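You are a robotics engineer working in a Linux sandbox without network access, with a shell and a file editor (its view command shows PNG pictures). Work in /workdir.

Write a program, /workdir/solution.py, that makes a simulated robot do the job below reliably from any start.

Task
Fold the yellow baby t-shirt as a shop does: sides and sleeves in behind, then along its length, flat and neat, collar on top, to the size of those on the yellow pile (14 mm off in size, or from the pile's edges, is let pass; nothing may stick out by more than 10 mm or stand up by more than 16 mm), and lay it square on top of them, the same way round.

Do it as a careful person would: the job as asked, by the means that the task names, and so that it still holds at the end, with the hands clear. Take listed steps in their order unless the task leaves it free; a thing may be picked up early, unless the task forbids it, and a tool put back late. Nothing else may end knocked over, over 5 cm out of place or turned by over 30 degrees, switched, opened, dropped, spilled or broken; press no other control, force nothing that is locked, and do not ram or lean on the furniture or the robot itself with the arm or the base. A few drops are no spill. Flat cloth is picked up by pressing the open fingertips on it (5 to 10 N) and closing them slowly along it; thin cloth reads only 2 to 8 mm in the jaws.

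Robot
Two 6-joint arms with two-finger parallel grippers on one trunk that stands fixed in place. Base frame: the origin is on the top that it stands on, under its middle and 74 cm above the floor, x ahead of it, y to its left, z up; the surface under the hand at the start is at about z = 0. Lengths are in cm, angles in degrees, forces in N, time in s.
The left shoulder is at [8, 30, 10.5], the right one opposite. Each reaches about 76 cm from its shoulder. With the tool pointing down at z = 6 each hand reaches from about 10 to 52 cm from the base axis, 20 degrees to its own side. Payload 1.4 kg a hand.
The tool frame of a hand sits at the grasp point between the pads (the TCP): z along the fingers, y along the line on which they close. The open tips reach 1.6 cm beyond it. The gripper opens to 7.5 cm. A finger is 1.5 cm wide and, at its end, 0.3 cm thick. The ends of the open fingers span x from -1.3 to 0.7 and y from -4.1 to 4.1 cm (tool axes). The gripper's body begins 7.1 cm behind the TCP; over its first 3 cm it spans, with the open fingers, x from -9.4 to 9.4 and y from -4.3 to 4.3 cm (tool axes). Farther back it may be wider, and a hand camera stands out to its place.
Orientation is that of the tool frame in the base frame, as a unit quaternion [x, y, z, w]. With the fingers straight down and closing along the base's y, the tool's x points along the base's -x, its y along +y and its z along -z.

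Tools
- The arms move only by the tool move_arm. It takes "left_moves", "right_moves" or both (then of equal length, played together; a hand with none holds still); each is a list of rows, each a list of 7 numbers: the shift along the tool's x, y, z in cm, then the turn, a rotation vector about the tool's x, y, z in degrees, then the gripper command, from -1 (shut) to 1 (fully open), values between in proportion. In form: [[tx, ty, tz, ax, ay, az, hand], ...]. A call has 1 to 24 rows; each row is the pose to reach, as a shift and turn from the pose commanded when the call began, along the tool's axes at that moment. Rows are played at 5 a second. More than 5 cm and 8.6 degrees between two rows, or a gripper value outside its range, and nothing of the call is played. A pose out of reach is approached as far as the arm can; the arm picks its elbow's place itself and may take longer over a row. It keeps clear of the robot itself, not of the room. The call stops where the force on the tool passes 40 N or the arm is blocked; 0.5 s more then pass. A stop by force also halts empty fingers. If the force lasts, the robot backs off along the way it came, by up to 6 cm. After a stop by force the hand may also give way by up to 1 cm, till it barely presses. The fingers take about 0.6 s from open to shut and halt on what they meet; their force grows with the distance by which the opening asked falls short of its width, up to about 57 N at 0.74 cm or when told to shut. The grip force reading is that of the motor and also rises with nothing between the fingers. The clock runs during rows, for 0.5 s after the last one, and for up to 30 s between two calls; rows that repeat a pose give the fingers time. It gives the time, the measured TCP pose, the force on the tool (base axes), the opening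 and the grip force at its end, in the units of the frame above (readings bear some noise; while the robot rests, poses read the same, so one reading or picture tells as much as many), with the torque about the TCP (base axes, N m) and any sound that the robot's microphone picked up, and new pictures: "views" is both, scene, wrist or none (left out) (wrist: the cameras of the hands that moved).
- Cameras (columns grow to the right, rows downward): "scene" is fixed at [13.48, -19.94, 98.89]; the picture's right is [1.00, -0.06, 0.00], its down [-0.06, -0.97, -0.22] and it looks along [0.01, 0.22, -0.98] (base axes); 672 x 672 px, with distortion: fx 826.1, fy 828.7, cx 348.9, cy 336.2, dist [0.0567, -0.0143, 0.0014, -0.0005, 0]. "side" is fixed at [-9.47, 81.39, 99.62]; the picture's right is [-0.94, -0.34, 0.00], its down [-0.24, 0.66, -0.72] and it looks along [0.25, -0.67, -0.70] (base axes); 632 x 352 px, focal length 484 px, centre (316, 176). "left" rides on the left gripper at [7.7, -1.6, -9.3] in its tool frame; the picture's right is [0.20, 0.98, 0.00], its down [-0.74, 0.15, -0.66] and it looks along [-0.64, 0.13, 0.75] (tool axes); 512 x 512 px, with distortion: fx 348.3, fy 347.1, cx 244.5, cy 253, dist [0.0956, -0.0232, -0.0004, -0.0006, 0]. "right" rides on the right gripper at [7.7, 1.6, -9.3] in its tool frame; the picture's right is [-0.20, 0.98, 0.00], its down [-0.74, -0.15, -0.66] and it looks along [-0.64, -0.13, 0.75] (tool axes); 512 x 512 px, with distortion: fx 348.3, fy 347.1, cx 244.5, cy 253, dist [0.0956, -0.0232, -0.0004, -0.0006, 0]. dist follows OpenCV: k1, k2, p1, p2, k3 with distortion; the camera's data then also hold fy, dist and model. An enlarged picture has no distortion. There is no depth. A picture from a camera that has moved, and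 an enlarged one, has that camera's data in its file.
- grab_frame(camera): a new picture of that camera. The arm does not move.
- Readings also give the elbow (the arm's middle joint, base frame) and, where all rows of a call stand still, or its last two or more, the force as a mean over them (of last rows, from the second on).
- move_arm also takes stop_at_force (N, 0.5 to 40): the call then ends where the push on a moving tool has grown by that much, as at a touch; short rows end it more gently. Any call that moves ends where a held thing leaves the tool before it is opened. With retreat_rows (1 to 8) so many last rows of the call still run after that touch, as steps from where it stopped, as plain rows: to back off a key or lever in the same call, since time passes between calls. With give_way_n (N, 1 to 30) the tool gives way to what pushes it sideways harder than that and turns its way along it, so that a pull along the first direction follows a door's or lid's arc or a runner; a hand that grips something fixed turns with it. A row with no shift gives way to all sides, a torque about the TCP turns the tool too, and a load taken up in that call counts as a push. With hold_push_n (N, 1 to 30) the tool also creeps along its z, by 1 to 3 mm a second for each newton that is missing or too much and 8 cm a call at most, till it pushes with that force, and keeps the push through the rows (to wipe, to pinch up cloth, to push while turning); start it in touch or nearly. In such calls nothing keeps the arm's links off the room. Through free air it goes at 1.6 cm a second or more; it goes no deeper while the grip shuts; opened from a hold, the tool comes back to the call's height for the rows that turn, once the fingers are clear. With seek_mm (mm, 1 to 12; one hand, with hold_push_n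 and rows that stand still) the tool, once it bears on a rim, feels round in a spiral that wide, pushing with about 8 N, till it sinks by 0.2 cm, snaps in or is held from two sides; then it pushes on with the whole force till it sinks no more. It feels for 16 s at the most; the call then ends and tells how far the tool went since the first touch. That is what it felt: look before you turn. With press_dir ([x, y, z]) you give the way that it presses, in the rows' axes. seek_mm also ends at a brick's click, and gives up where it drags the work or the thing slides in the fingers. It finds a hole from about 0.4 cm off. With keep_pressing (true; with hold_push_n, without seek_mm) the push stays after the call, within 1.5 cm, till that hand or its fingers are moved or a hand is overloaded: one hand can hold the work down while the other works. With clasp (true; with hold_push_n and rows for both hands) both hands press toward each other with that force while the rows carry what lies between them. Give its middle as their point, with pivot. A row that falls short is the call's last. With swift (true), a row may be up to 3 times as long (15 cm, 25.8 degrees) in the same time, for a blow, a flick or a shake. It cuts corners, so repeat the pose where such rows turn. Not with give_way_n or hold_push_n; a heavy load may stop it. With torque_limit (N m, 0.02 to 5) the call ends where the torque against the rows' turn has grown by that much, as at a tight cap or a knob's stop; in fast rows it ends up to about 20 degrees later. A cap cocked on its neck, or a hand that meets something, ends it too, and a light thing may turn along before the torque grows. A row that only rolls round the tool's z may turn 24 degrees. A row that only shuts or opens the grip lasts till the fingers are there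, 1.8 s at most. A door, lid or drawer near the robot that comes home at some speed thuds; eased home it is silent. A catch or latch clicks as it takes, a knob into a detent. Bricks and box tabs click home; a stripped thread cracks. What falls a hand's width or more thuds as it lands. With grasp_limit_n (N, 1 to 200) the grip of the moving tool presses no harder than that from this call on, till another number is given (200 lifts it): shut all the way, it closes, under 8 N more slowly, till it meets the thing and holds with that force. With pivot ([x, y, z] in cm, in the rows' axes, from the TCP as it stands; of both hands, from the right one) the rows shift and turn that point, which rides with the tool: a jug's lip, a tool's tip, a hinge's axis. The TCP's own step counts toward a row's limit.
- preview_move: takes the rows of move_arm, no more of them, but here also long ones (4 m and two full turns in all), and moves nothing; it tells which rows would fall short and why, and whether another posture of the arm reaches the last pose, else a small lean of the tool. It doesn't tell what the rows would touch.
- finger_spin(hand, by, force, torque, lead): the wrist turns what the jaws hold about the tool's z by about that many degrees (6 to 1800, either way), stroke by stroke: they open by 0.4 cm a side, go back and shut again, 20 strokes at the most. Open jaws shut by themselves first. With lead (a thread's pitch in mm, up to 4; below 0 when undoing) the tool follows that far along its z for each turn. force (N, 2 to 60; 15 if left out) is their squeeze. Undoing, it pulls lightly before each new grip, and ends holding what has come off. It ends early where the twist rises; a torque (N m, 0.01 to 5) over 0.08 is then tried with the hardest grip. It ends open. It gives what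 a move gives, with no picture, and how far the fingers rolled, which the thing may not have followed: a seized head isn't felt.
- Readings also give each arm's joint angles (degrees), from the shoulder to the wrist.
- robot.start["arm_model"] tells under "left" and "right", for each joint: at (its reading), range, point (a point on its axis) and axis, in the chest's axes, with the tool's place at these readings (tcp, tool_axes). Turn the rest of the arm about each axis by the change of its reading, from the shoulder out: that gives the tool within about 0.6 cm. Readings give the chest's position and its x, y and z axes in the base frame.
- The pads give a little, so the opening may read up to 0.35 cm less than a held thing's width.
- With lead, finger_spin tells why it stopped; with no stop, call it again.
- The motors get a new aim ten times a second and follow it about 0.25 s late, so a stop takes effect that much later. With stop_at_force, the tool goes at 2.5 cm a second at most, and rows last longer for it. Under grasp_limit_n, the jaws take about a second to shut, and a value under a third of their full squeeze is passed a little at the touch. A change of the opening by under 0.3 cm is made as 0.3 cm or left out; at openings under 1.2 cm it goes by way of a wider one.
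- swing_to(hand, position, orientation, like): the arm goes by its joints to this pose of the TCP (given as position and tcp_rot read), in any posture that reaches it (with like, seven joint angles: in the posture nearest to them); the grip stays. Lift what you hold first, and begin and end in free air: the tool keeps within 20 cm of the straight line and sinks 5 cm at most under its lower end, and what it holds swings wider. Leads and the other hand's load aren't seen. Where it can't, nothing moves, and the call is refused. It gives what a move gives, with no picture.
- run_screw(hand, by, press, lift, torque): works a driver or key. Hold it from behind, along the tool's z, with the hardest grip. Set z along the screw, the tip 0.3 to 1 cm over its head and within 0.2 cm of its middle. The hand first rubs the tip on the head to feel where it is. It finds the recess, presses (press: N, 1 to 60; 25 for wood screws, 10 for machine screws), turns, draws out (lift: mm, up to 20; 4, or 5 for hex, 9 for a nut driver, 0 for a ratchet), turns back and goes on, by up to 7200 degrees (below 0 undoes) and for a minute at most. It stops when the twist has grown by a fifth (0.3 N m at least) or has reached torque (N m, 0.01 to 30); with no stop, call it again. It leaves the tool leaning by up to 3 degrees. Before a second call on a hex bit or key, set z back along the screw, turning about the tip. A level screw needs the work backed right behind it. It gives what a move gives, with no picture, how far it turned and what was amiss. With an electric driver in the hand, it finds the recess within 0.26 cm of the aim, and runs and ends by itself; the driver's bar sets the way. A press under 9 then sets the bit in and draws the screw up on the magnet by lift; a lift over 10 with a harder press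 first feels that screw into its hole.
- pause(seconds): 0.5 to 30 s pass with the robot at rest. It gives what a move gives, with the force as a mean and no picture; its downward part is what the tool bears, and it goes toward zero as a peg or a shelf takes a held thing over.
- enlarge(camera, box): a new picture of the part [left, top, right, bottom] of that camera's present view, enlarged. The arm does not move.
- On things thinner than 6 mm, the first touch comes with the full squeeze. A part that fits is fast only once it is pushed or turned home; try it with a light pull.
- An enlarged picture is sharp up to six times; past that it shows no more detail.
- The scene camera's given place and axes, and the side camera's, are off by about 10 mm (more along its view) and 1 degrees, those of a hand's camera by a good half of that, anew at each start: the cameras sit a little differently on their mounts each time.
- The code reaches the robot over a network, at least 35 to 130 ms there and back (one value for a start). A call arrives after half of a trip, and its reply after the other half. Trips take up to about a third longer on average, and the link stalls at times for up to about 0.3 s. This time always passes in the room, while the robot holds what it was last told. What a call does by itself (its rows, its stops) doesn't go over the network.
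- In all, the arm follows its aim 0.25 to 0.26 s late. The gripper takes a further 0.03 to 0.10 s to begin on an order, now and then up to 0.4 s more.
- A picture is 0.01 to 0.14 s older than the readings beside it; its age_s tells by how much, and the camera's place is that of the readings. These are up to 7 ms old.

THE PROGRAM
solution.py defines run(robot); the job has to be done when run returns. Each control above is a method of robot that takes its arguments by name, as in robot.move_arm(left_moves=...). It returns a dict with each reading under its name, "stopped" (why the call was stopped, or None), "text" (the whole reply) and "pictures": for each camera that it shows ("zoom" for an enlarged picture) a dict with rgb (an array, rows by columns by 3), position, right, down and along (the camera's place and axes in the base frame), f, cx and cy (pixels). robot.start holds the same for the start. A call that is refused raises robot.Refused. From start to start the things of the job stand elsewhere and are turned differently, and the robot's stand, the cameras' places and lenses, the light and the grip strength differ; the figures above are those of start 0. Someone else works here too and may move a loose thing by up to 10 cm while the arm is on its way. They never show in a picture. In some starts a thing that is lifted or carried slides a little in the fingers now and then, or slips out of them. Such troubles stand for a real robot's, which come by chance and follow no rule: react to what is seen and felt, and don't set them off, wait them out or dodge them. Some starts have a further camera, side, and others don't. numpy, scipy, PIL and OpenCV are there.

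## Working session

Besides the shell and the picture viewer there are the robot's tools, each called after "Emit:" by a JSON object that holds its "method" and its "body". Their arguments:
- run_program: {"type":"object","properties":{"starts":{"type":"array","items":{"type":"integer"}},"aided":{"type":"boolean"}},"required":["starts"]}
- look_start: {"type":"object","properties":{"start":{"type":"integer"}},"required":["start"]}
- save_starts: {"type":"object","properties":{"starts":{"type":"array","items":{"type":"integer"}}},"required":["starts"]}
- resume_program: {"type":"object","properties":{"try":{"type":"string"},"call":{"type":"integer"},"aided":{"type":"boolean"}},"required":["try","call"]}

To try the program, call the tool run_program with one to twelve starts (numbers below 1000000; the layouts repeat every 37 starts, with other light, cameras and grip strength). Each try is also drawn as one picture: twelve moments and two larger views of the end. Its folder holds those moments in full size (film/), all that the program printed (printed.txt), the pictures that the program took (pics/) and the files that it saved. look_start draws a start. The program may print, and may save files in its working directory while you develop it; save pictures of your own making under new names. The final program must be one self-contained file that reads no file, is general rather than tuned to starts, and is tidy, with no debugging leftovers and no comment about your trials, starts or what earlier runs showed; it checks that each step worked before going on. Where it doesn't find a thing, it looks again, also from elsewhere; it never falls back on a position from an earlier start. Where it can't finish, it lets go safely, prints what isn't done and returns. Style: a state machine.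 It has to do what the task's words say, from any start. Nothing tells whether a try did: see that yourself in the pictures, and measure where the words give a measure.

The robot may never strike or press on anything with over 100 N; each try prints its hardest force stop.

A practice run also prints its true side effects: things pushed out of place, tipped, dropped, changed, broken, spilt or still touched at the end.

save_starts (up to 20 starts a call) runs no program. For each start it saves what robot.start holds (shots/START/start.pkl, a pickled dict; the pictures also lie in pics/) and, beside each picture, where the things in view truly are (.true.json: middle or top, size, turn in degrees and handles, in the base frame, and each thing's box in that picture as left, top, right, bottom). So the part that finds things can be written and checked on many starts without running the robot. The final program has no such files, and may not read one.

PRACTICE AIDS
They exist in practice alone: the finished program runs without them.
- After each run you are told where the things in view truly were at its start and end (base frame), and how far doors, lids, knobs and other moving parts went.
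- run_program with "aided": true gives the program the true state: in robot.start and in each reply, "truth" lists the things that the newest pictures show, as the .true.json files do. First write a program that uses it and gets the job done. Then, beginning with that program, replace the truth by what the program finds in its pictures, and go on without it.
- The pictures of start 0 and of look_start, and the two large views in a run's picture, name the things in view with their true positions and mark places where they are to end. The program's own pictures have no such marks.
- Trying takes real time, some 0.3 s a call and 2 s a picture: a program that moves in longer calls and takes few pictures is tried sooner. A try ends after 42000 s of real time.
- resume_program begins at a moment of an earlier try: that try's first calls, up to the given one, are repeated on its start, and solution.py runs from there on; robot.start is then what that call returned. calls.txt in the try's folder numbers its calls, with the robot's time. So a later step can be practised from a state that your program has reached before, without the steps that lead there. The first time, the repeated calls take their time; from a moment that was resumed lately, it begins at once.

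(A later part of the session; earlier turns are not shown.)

```bash
cd /workdir && cat src/job.py
```

```text
from hands import *

# ---------------------------------------------------------------- the job

SHIRT_LENGTH = 33.8
FLAT = Pattern(("hem", (0, 0), (12.5, 0)), ("side", (12.5, 0), (12.9, 19.7)), ("sleeve", (12.9, 19.7), (16.3, 19.3)),
               ("sleeve", (16.3, 19.3), (20.1, 25.2)), ("sleeve", (20.1, 25.2), (13.2, 29.6)),
               ("shoulder", (13.2, 29.6), (6.2, 32.1)), ("collar", (6.2, 32.1), (4.4, SHIRT_LENGTH)),
               ("collar", (4.4, SHIRT_LENGTH), (0, 32.8)))
BODY_ONLY = Pattern(("hem", (0, 0), (12.5, 0)), ("side", (12.5, 0), (12.8, 14)))
STRIP = Pattern(("hem", (0, 0), (5.8, 0)), ("side", (5.8, 0), (8.2, 31)), ("shoulder", (8.2, 31), (6.2, 32.1)),
                ("collar", (6.2, 32.1), (4.4, SHIRT_LENGTH)), ("collar", (4.4, SHIRT_LENGTH), (0, 32.8)))
FOLDED = Pattern(("crease", (0, -8.3), (6.5, -8.1)), ("side", (6.9, -7.4), (7.8, 5.6)),
                 ("shoulder", (7.6, 5.9), (4.4, 8.3)), ("neck", (4.4, 8.3), (0, 7.3)))
BODY_EDGES = ("hem", "side", "shoulder", "collar")
PRINT_PLACE = np.array([.45, -4.5])
PACKET_HALF, PACKET_HEIGHT = PILE_HALF + (0, .2), 2
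SIDE_CREASE, HALF_WIDTH, TAPER, HEM_SHORT, HEM_HALF, HEM_LEAN = 9.6, 7.6, 4.2, 2.8, 4.5, 55
HEM_SCOOPS = ((28, 0), (30, -12), (34, -5))
NEAR = np.arange(-30, 31, 10)
PATS = [(2.7, -3.3), (-2.7, -3.3), (-2.7, -6.3), (2.7, -6.3)]
TOP_PATS = [(across * (-1) ** row, along) for row, along in enumerate((-1, -4, -7, 2, 5)) for across in (2.4, -2.4)]
# Holding the hem: (x, height, firmness, speed) until the shirt hangs still, then (x from the hem's place, ...) to lay it.
HEM_RISE = ((37.5, 22, HOLD, 16), (45.5, 37, LOOSE, 16), (45.5, 36.9, LOOSE, .2), (53.5, 37, LOOSE, 8), (53.5, 36.9, LOOSE, .1))
HEM_FALL = ((32, 29.5, LOOSE, 8), (21.5, 19, HOLD, 8), (12, 9, HOLD, 12), (5.3, 3.2, HOLD, 12))
SIDE_PATS = [(6.8, along) for along in (17, 22, 27)] + [(0, 27), (0, 23)] + [(-6.8, along) for along in (27, 22, 17)]
GRIP_BELOW, GRIP_DEPTH, ALL_LAYERS, REST, SINK, AHEAD, ONWARD = 5, 3.3, .45, 1.2, .8, 10, -.5
# The fingers' slope out of the cloth when it is raised by 0, 90, 135 and 180 degrees.
SLOPES_TOWARD, SLOPES_AWAY = (90 - SCOOP_LEAN, 0, -25, -20), (90 - SCOOP_LEAN, -10, -13, -16)
SEARCH_PLACES = [(x, y) for x in (22, 40) for y in (0, 22, -22)]
# The state that looks again after each state that ran into trouble.
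LOOK_AGAIN = {"spread": "look_over", "turn_over": "look_over", "draw_sleeves": "look_over", "fold_side": "check_sides",
              "tuck_hem": "check_sides", "press_sides": "check_sides", "fold_length": "check_length",
              "stack": "check_stack"}
MOST_VISITS, MOST_FRESH_STARTS, MOST_TROUBLES_IN_A_STATE, MOST_STROKES = 60, 5, 3, 2


class Spoiled(Trouble):
    """The folding has to begin anew."""


def folded_shirt(shapes, neat, expected):
    """The frame of a shop-folded shirt on top of a pile, and the share of its outline that shows.

    The outline is blurred by the shirts below, so on a neat shirt the print has its say too.
    Near the expected frame, the print and a part of the outline will do.
    """
    found, within = [(0, None)], 1 if neat else 1.8
    for shape in shapes[:3]:
        shape = shape.top()
        duck = shape.print_frame()
        if duck is None:
            continue
        frame = duck.shifted(*-PRINT_PLACE)
        if expected and distance(frame.origin, expected.origin) < 6 and FOLDED.share(shape, frame, within=within) > .45:
            found.append((.1, frame))
        for turn in (0, 90, 180, 270) if shape.area < 400 else ():
            frame = FOLDED.fit(shape, duck.angle + turn + np.arange(-40, 41, 10))
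            share = FOLDED.share(shape, frame, within=within)
            if distance(frame.local(duck.origin), PRINT_PLACE) > 1 + within or share < .75:
                continue
            shown = share * np.mean(~look_up(shape.hidden, frame.point(*FOLDED.points.T)))
            if neat and not look_up(shape.hidden, duck.origin + 3 * heading(np.arange(0, 360, 45))).any():
                askew = wrap(duck.angle - frame.angle)
                frame = frame.shifted(0, 0, .4 * askew * (abs(askew) < 6))
                frame = frame.shifted(*.7 * (frame.local(duck.origin) - PRINT_PLACE))
            found.append((shown, frame))
    return max(found, key=lambda f: f[0])[::-1]


def reach_across(frame):
    """Half the extent of a pile along y."""
    return np.abs([frame.left[1], frame.up[1]]) @ PILE_HALF


class Job(Hands):
    """Each state looks, acts and returns the next state; None ends the job."""

    def __init__(self, robot):
        super().__init__(robot)
        self.home = self.place = self.edge = self.shape = self.frame = self.pile_view = self.flared = None
        self.fold_order, self.sides_folded, self.half_length = HANDS, 0, PILE_HALF[1]
        self.hangs = self.layings = self.strokes = self.tucks = self.pushes = self.fresh_starts = 0
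        self.toward_robot = self.doubtful = self.pile_moved = self.stacked = False
        self.visits, self.troubles = Counter(), Counter()

    def work(self):
        state = self.learn_arms
        while state:
            state = self.step(state)

    def step(self, state):
        """Run one state. After trouble let go and look again; if that does not help, begin anew or give up."""
        name = state.__name__
        self.visits[name] += 1
        if self.visits[name] > MOST_VISITS:
            return self.give_up
        try:
            return state()
        except Trouble as trouble:
            print(f"{name}: {trouble}")
            self.log("TROUBLE", trouble)
            self.troubles[name] += 1
            self.recover()
            if not isinstance(trouble, Spoiled) and self.troubles[name] <= MOST_TROUBLES_IN_A_STATE:
                return getattr(self, LOOK_AGAIN.get(name, name))
            return self.give_up if self.place is None or name in ("put_back", "finish") else self.start_over

    def recover(self):
        for place in (self.shape.centre if self.shape else (27, 0), (27, 0)):
            try:
                return self.set_down(place)
            except Trouble as trouble:
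                print(f"letting go: {trouble}")

    @property
    def loaded(self):
        return self.pile_top > PILE_HEIGHT

    # -------- finding things

    def find_pile(self):
        """Look for the pile from above, and with the hands' cameras if too little of it shows."""
        self.park()
        shapes = Map([self.scene()], self.pile_top - .4).shapes()
        frame, shown = folded_shirt(shapes, not self.loaded, self.pile)
        if shown < .7:
            blobs = [s.centre for s in shapes if abs(s.centre[1]) > 15]
            guesses = [f.origin for f in (frame, self.pile) if f] + sorted(blobs, key=lambda b: -abs(b[1]))[:1]
            frame = self.search_pile(guesses + [np.array([25, y]) for y in (48, -48, 32, -32)])
        if self.home is None:
            self.home = frame
        elif not self.pile_moved and distance(frame.origin, self.pile.origin) > 3:
            self.home = Frame(self.home.origin + frame.origin - self.pile.origin,
                              self.home.angle + frame.angle - self.pile.angle)
        self.pile, self.pile_moved = frame, False

    def search_pile(self, guesses):
        for point in guesses:
            for _ in range(3):
                shapes = Map([self.overlook(point)], self.pile_top - .4).shapes()
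                frame, _ = folded_shirt(shapes, not self.loaded, self.pile)
                near = [s.centre for s in shapes if distance(s.centre, point) < 20]
                if frame and distance(frame.origin, point) < 3.5:
                    return frame
                if not near:
                    break
                point = frame.origin if frame else near[0]
        raise Trouble("the pile is not found")

    def find_shirt(self, height=CLOTH_HEIGHT):
        """Look from above, and with the hands' cameras wherever the shirt goes out of that picture."""
        self.park()
        table = Map([self.scene().blank(self.pile, PILE_HALF + 1.2, PILE_HEIGHT)], height)
        looked = [self.pile.origin]
        while len(looked) < 6:
            shape = next(iter(table.shapes()), None)
            places = SEARCH_PLACES if shape is None else (shape.outline + 3 * shape.outward)[~shape.seen]
            places = np.array([p for p in places if p[0] > 12 and min(distance(p, q) for q in looked) > 11])
            if len(places) < (1 if shape is None else 8):
                break
            near = np.linalg.norm(places[:, None] - places, axis=-1) < 10
            looked.append(places[near[np.argmax(near.sum(1))]].mean(0))
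            view = self.overlook(looked[-1]).blank(self.pile, PILE_HALF + 2, PILE_HEIGHT)
            table.add(view if shape is None else register(view, at(looked[-1], 0), shape, 22, 3)[0])
        if not table.shapes():
            raise Trouble("the shirt is not found")
        return table.shapes()[0]

    def from_above(self, height, beside=None, half=None):
        """The outline of the pile's top as a hand's camera sees it from straight above."""
        view = self.overlook(self.pile.origin)
        if beside is not None:
            view.blank(beside, half + .8, 0)
        shapes = [s for s in Map([view], height).shapes() if distance(s.centre, self.pile.origin) < 8]
        if not shapes:
            raise Trouble("the pile is not where it was")
        return shapes[0]

    def beside_pile(self):
        """Cloth that lies or hangs well off the pile."""
        self.park()
        return Map([self.scene().blank(self.pile, PILE_HALF + 2.5, PILE_HEIGHT + 3)], 1).shapes()

    def find_packet(self, tolerance=1.4):
        """The frame in the middle of the folded shirt, and its half sizes; a pile next to it hides its crease."""
        self.shape = self.find_shirt(PACKET_HEIGHT - .5)
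        self.frame, half = self.shape.box(self.frame.angle, 40)
        self.log("NOTE K", (2 * half).round(1), round(self.frame.angle))
        if abs(self.pile.origin[1]) < 15:
            self.frame, half[1] = self.frame.shifted(0, half[1] - self.half_length), self.half_length
        self.half_length = half[1]
        if 2 * np.abs(half - PACKET_HALF).max() > tolerance:
            raise Spoiled("the folded shirt measures {:.1f} by {:.1f} cm".format(*2 * half))
        return self.frame, half

    def collar_end(self, frame):
        """How far along a frame at the hem the shirt reaches, also where its collar droops over the table's edge."""
        seen = frame.local(self.shape.outline)[:, 1].max()
        return max(seen, SHIRT_LENGTH - .5) if frame.point(0, seen)[0] > self.edge else seen

    def drag_pile(self, target, turn=0):
        """Slide the bare pile, by a way that keeps clear of the arms' feet, and look where it has got to."""
        pile, self.pile = self.pile, None
        (x, y), way = pile.origin, [pile.origin, target]
        if abs(y) > 15 > abs(target[1]):
            way[1:1] = np.array([(max(x, 24), np.clip(y, -38, 38)), (24, 26 * np.sign(y)), (18, 11 * np.sign(y))]
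                                if target[0] < 23 else [(target[0] + 1, np.clip(y, -23, 23))])
        elif distance(*way) < abs(turn) / 3:
            way[1:1] = [target + (0, np.sign(self.home.origin[1]) * np.clip(abs(turn) / 4, 4, 10))]
        way[-1] = target + 1.5 * unit(target - way[-2])
        try:
            stiff = min(distance(pile.origin, arm.base) for arm in self.arm.values()) < 21
            self.drag(way, PILE_HEIGHT - (.7 if stiff else 1), 1.5 * turn)
        finally:
            self.pile = Frame(target, pile.angle + turn)
            self.pile_moved = True
        self.find_pile()

    # -------- states

    def learn_arms(self):
        """Find out how far each hand truly is from where it is read."""
        for hand in HANDS:
            if self.arm[hand] is self.model[hand]:
                self.calibrate(hand)
        return self.survey

    def survey(self):
        """Find the pile and choose where the shirt is to lie face down, making room for its sleeves."""
        self.find_pile()
        self.toward_robot = self.home.up[0] < 0
        side = np.sign(self.pile.origin[1])
        room = abs(self.pile.origin[1]) - reach_across(self.pile)
        if room < 22:
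            self.drag_pile(self.pile.origin + [0, side * (23.5 - room)])
            return self.survey
        self.park()
        edge = Map([self.scene()], 0).far_edge()
        self.edge, self.farthest = min(edge, 50), FARTHEST_X + 10 * (edge < 52)
        self.place = Frame((np.clip(self.edge - SHIRT_LENGTH + .8, 10, 12), side * min(room - 23.5, 0)), 0)
        return self.look_over

    def look_over(self):
        """Tell whether the shirt lies flat on its face, or with its hem straight and free, or neither."""
        shape = self.shape = self.find_shirt()
        frame = self.frame = FLAT.fit(shape, NEAR, BODY_EDGES)
        hem, side, shoulder, collar = (min(FLAT.share(shape, frame, (edge,), sign, 1.5) for sign in (1, -1))
                                       for edge in BODY_EDGES)
        sleeves = {h: shape.reach(frame, SIDE[h], 15, 32) for h in HANDS}
        if shape.area > 780: self.log("NOTE flat", np.round([hem, side, shoulder, collar], 1), np.round(list(sleeves.values()), 1), round(shape.area))
        face_down = shape.print_frame() is None and shape.area > 720
        if face_down and min(hem, side) > .7:
            collar_flat = collar > .55 or frame.point(0, SHIRT_LENGTH)[0] > self.edge + 2
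            sleeves_out = min(sleeves.values()) > 20.3 - 1.2 * self.strokes - .5 * self.layings
            if collar_flat and sleeves_out and shoulder > .6 and 0 < self.strokes <= MOST_STROKES:
                self.fold_order, self.sides_folded, self.tucks = sorted(HANDS, key=sleeves.get), 0, 0
                return self.fold_side
            if collar_flat and self.strokes < MOST_STROKES and min(sleeves.values()) > 13.3:
                return self.draw_sleeves
        if face_down and 0 < self.layings < 3 and hem > .7:
            return self.turn_over
        frame = self.frame = BODY_ONLY.fit(shape, 180 + NEAR)
        share, corners = BODY_ONLY.share(shape, frame), shape.gaps(frame.point(np.array([12.2, -12.2]), np.zeros(2)))
        if shape.area > 420: self.log("NOTE rect", round(share, 2), corners.round(1))
        if self.hangs > 2 or self.hangs and (share < .78 or corners.max() > 5) and not shape.hung_square():
            self.doubtful = True
        return self.turn_over if shape.area > 420 and share > .9 and corners.max() < 2.1 else self.spread

    def hang(self, hand, half, jaws):
        """Stops that hold a cuff up until the shirt hangs still, and then lay it down toward the robot."""
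        y, stop = self.place.origin[1] + half * SIDE[hand], min(self.edge, 45) - 23
        path = [Stop((stop + 14, y, 31), jaws, LOOSE), Stop((stop + 28, y, 30), jaws, LOOSE, speed=14),
                Stop((stop + 28, y, 29.9), jaws, LOOSE, speed=.2),
                Stop((stop + 13.8, y, 13), jaws, HOLD, speed=14), Stop((stop + 2.5, y, 3), jaws, HOLD, speed=14),
< truncated lines 276-334 >
...e.edge(end + 3 * body.up, -body.up), body.up)
        half = distance(grips["left"].point, grips["right"].point) / 2 + 1.3
        for hand, grip in grips.items():
            across, jaws = SIDE[hand] * half, grip.jaws + wrap(-body.angle, 180)
            x, y = self.place.point(across, 0)
            paths[hand] = grip.approach() + [Stop(at(grip.held + body.up, 7), grip.jaws, HOLD, speed=16)] + [
                Stop((start + ahead, y, height), jaws, firm, speed=speed)
                for start, part in ((min(x - 12, 0), HEM_RISE), (x, HEM_FALL)) for ahead, height, firm, speed in part]
            paths[hand].append(Stop((x + 2.3, y - .3 * SIDE[hand], 1.2), jaws, HOLD, (10, 0), 10))
            paths[hand] += leaving(paths[hand][-1], -1.9 * self.place.up)
        self.let_go(self.take(paths, grips, shape))
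        return self.look_over

    def draw_sleeves(self):
        """Stroke both sleeves outward at once, which draws them and the shoulders flat."""
        frame, paths = self.frame, {}
        cloth = frame.local(GRID[self.shape.mask])
        drift = np.clip(self.place.local(frame.point(0, 24))[0], -2, 2)
        for hand in HANDS:
            out, jaws = SIDE[hand] * cloth[:, 0] * (cloth[:, 1] > 17), frame.angle + 20 * SIDE[hand]
            across, along = cloth[out > max(out.max() - 3.5, 12.9)].mean(0)
            start = frame.point(SIDE[hand] * min(max(abs(across) - 1.5, 14.3), out.max() - 1), along)
            end = frame.point(SIDE[hand] * 18.8 - drift * (self.strokes > 0), 23.8)
            paths[hand] = [Stop(at(start, 8), jaws), Stop(at(start, 3.5), jaws, TOUCH, speed=14),
                           Stop(at(start, -.5), jaws, TOUCH, speed=8), Stop(at(end, -.5), jaws, TOUCH, speed=5),
                           Stop(at(end, 7), jaws, HOLD)]
        self.strokes += 1
        plan = self.plan(paths)
        self.play(plan, 1, opening=2.6)
        self.confirm(self.shape)
        self.play(plan)
        return self.look_over

    def fold_side(self):
        """Fold one side and its sleeve onto the back, by the cuff; the crease runs a little inward toward the hem."""
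        hand, frame, crease = self.fold_order[self.sides_folded], self.frame, SIDE_CREASE
        if self.sides_folded:
            crease += np.clip(HALF_WIDTH - self.shape.reach(frame, -SIDE[hand], 16, 28), -1, 1)
        cuff = self.shape.farthest(SIDE[hand] * frame.left)
        across, along = frame.local(cuff)
        target = frame.point(2 * SIDE[hand] * crease - across, along + TAPER)
        self.fold_over(hand, cuff, target, -SIDE[hand] * frame.left, self.shape, -3.3 * frame.up)
        return self.check_sides

    def check_sides(self):
        """Tell by the shirt's width how many sides are folded, and measure how far those reach."""
        shape = self.shape = self.find_shirt(.7)
        width = shape.reach(self.frame, 1, 14, 40) + shape.reach(self.frame, -1, 14, 40)
        self.sides_folded = int(width < 33) + int(width < 22)
        if not self.sides_folded:
            return self.look_over
        if self.sides_folded == 1:
            self.frame = FLAT.fit(shape, NEAR, BODY_EDGES, SIDE[self.fold_order[1]])
        else:
            self.frame = STRIP.fit(shape, NEAR, stretch=.2)
        for hand in self.fold_order[:self.sides_folded]:
            self.log("NOTE", hand[0], np.round([shape.reach(self.frame, SIDE[hand], a, a + 5) for a in (0, 8, 16, 21, 26)], 1))
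            hem, waist, upper = (shape.reach(self.frame, SIDE[hand], *part) for part in ((-3, 8), (10, 14), (14, 31)))
            flared = hem > min(max(7.2, waist + .7), 8.5) + .4 * self.tucks
            if (hem < 4.2 or not 6.4 < upper < 10.2 or flared and self.tucks > 3
                    or self.collar_end(self.frame) - self.frame.local(shape.outline)[:, 1].min() < SHIRT_LENGTH - 2.5):
                raise Spoiled(f"the {hand} side is not folded straight")
            if flared:
                self.flared = hand
                return self.tuck_hem
        return self.fold_side if self.sides_folded == 1 else self.press_sides

    def tuck_hem(self):
        """Turn in a corner of the hem that has not followed its side."""
        hand, frame, shape = self.flared, self.frame, self.shape
        out, low = SIDE[hand] * frame.left, shape.outline[frame.local(shape.outline)[:, 1] < 8]
        corner = low[np.argmax(low @ (out - .5 * frame.up))]
        self.tucks += 1
        self.fold_over(hand, shape.edge(corner + 1.2 * frame.up - 4 * out, out), frame.point(1.5 * SIDE[hand], 1.4), -out, shape)
        return self.check_sides

    def press_sides(self):
        """Pat the side folds and the sleeves down, so that they keep their place."""
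        self.pat(self.frame, SIDE_PATS, 0, 2.6)
        return self.fold_length

    def fold_length(self):
        """Take the hem by both sides and lay it on the shoulders."""
        shape = self.shape = self.find_shirt(.7)
        strip = STRIP.fit(shape, NEAR, stretch=.2)
        top, ways = self.collar_end(strip), []
        middle = (shape.reach(strip, 1, 23, 29) - shape.reach(strip, -1, 23, 29)) / 2
        self.frame = strip.shifted(0, top - PILE_HALF[1])
        for lean, skew in HEM_SCOOPS:
            grips, paths = side_scoops(shape, strip, 2, 1.8, lean, skew), {}
            half = distance(grips["left"].shut, grips["right"].shut) / 2
            for hand, grip in grips.items():
                end = strip.point(middle + SIDE[hand] * min(half, HEM_HALF), top - HEM_SHORT - 2)
                inward = -SIDE[hand] * strip.left
                paths[hand] = grip.approach(2.5) + [Stop(at(grip.shut, 1), grip.jaws, STEADY, grip.lean, speed=9)]
                paths[hand] += arc(grip.shut, end, grip.jaws, .6, 2.6, lean=HEM_LEAN * inward, roll=180 * SIDE[hand])
                paths[hand] += leaving(paths[hand][-1], -2.2 * inward)
            plan = self.plan_grips(paths, grips, 3)
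            self.log("hem", lean, skew, round(plan.cost), round(plan.clash, 1))
            ways.append((plan.cost + abs(skew) + lean - 28 + 100 * max(plan.clash, 0), paths, grips))
        cost, paths, grips = min(ways, key=lambda way: way[0])
        better = np.array([min(self.edge - 28.5, 14), 0]) - strip.origin
        if cost > 100 and np.linalg.norm(better) > .8:
            self.drag([strip.point(0, 20), strip.point(0, 20) + np.clip(better, -4, 4)], .2, -strip.angle)
            return self.check_sides
        self.let_go(self.take(paths, grips, shape, thin=False))
        return self.check_length

    def check_length(self):
        """Tell whether the hem has been folded over, and draw the folded shirt back from the table's edge."""
        self.shape = self.find_shirt(.7)
        if np.ptp(self.shape.outline @ self.frame.up) > SHIRT_LENGTH - 6:
            return self.check_sides
        if (beyond := self.frame.point(0, PILE_HALF[1])[0] - self.edge) > 1.5:
            self.drag([self.shape.centre, self.shape.centre - (beyond + 1, 0)], .2)
        return self.press

    def press(self):
        """Pat the folds down."""
        self.pat(self.find_packet(2.6)[0], PATS, 0, WIDE)
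        return self.turn_packet

    def stations(self):
        """Where the folded shirt and the pile are to lie, in line and crease to crease, for turning it over."""
        side = np.sign(self.home.origin[1])
        if self.toward_robot:
            nearer = np.clip(44 - self.edge, 0, 1.5)
            return Frame((37 - nearer, -6 * side), 0), Frame((17 - nearer, 0), 180)
        return Frame((17.5, 0), 180), Frame((38.3, 0), 0)

    def turn_packet(self):
        """Slide the folded shirt to its station."""
        packet, goal = self.find_packet()[0], self.stations()[0]
        turn = wrap(goal.angle - packet.angle)
        if abs(turn) < 6 and distance(packet.origin, goal.origin) < 2:
            return self.fetch_pile
        if abs(turn) > 100:
            turn, goal = turn / 2, Frame((28, 0), 0)
        self.drag([packet.origin, goal.origin], .2, 1.05 * turn)
        self.frame = Frame(goal.origin, packet.angle + turn)
        return self.turn_packet

    def fetch_pile(self):
        """Slide the pile to its station."""
        self.find_pile()
        goal = self.stations()[1]
        turn = wrap(goal.angle - self.pile.angle)
        if distance(self.pile.origin, goal.origin) < 2 and abs(turn) < 10:
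            return self.stack
        self.drag_pile(goal.origin, turn)
        return self.fetch_pile

    def stack(self):
        """Lift the folded shirt by its shoulders and hem together, and turn it over onto the pile."""
        packet, half = self.find_packet()
        self.pile_view = FOLDED.fit(self.from_above(PILE_HEIGHT - .6, packet, half), self.pile.angle + np.arange(-5, 6, 5))
        self.log("NOTE V", self.pile.local(self.pile_view.origin).round(1), round(wrap(self.pile_view.angle - self.pile.angle), 1))
        if distance(self.pile_view.origin, self.pile.origin) > 3:
            return self.fetch_pile
        self.park()
        goal = self.pile.shifted(0, ONWARD, 180)
        depth, paths = GRIP_DEPTH + .4 * self.troubles["stack"], {}
        grips = side_scoops(self.shape, packet, half[1] - GRIP_BELOW, depth, SCOOP_LEAN, FLIP_SKEW, ALL_LAYERS)
        slopes = SLOPES_TOWARD if self.toward_robot else SLOPES_AWAY
        for hand, grip in grips.items():
            across, along = packet.local(grip.shut)
            drop, top = along + half[1], PILE_HEIGHT + REST
            lift = [(packet, drop * heading(raised) + [-half[1], 1], raised, 12) for raised in (0, 30, 60)]
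            carry = [(packet, (-half[1] + 1, top + drop), 90, 12), (goal, (half[1] - .5, top + drop), 90, 10)]
            lay = [(goal, drop * heading(raised) + [half[1], top - SINK * np.sin(np.radians(raised))], min(raised + AHEAD, 180), 7)
                   for raised in (100, 120, 140, 160, 180)]
            paths[hand] = grip.approach(2.5) + [
                tipped(frame, across, *place, raised, np.interp(raised, [0, 90, 135, 180], slopes), speed)
                for frame, place, raised, speed in lift + carry + lay]
            paths[hand] += leaving(paths[hand][-1], -3.5 * unit(paths[hand][-1].lean))
        plan = self.take(paths, grips, self.shape, thin=False)
        self.pile_top = PILE_HEIGHT + PACKET_HEIGHT
        self.let_go(plan, 2.2)
        return self.check_stack

    def check_stack(self):
        """Tell whether the shirt is on the pile or has not been lifted."""
        if self.loaded and self.beside_pile():
            raise Spoiled("the shirt has not all come onto the pile")
        return self.smooth if self.loaded else self.turn_packet

    def smooth(self):
        """Draw the front smooth and pat it down."""
        self.stretch(self.pile, [(0, along) for along in (3, 0, -3.5, -6.5)], PILE_HEIGHT + .2)
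        self.pat(self.pile, TOP_PATS, PILE_HEIGHT + .1, WIDE)
        return self.square_up

    def square_up(self):
        """Measure the shirt against the pile under it."""
        self.park()
        shape = self.from_above(PILE_HEIGHT + 1.2)
        frame, duck = Frame(self.pile_view.origin, self.pile.angle), shape.print_frame()
        over = np.abs(frame.local(shape.outline[shape.seen])).max(0) - PILE_HALF
        self.log("NOTE Q", *[f(frame.local(shape.outline[shape.seen]), 0).round(1) for f in (np.min, np.max)], duck and frame.local(duck.origin).round(1))
        if duck is None or over.max() > 1.9:
            raise Spoiled("the shirt does not lie square on the pile")
        self.stacked = True
        return self.put_back

    def put_back(self):
        """Push the pile back to its place, one push at a time; each further push has to be more needed."""
        if self.pile_moved:
            reckoned = self.pile  # dev
            self.find_pile()
            self.log("NOTE B", reckoned.local(self.pile.origin).round(1), round(wrap(self.pile.angle - reckoned.angle)))
        off = max(distance(self.pile.origin, self.home.origin) / 5, abs(wrap(self.home.angle - self.pile.angle)) / 30)
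        self.park()
        pile, self.pile = self.pile, None
        try:
            if off > .45 + .08 * self.pushes:
                self.pile_moved = True
                reached = self.slide(pile, self.home) or next(
                    filter(None, (self.push(*push) for push in first_pushes(pile, self.home))), None)
                if reached:
                    pile, self.pushes = reached, self.pushes + 1
                    return self.put_back
        finally:
            self.pile = pile
        if off > .9:
            raise Trouble("the pile cannot be pushed to its place")
        self.pushes = 0
        return self.finish if self.stacked else self.survey

    def finish(self):
        """Hold the hands clear."""
        self.go({h: [Stop(CLEAR * [1, SIDE[h], 1])] for h in HANDS}, opening=WIDE)

    def start_over(self):
        """Clear the table for folding the shirt anew."""
        self.fresh_starts += 1
        if self.fresh_starts > MOST_FRESH_STARTS:
            return self.give_up
        self.troubles.clear()
        self.hangs, self.layings, self.strokes, self.pushes, self.doubtful = 0, 0, MOST_STROKES + 1, 0, True
        if self.loaded:
            return self.take_off
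        return self.put_back if abs(self.pile.origin[1]) < 15 else self.survey

    def take_off(self):
        """Pinch the shirt, lift it off the pile and set it down out of the pile's way."""
        hand, beside = "left" if self.home.origin[1] < 0 else "right", self.beside_pile()
        spot, floor = (beside[0].centre, 0) if beside else (self.pile.origin, PILE_HEIGHT + .5)
        grip, end = Grip(spot, heading(90), 1), np.array([max(self.stations()[0].origin[0], 21), 14 * SIDE[hand]])
        path = [stop.shifted((0, 0, floor)) for stop in grip.approach()]
        path += [Stop(at(spot, 33), grip.jaws, LOOSE, speed=12), Stop(at(end, 33), grip.jaws, LOOSE, speed=12),
                 Stop(at(end, 32.9), grip.jaws, LOOSE, speed=.1), Stop(at(end, 6), grip.jaws, LOOSE, speed=12)]
        plan = self.plan_grips({hand: path + leaving(path[-1], np.array([0, SIDE[hand]]))}, {hand: grip}, 3)
        self.play(plan, 3, opening=grip.opening)
        self.pinch({hand: grip})
        self.let_go(plan, 4)
        if not self.beside_pile():
            raise Trouble("the shirt is still on the pile")
        self.pile_top = PILE_HEIGHT
        return self.put_back

    def give_up(self):
        """Put the pile back if that can be done, and say what is left."""
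        try:
            for _ in range(6 if self.home else 0):
                if self.put_back() != self.put_back:
                    break
            self.finish()
        except Trouble as trouble:
            print(f"Not done: the pile may be out of its place ({trouble}).")
        if not self.stacked:
            print("Not done: the shirt does not lie folded and square on the pile.")


def run(robot):
    Job(robot).work()
```

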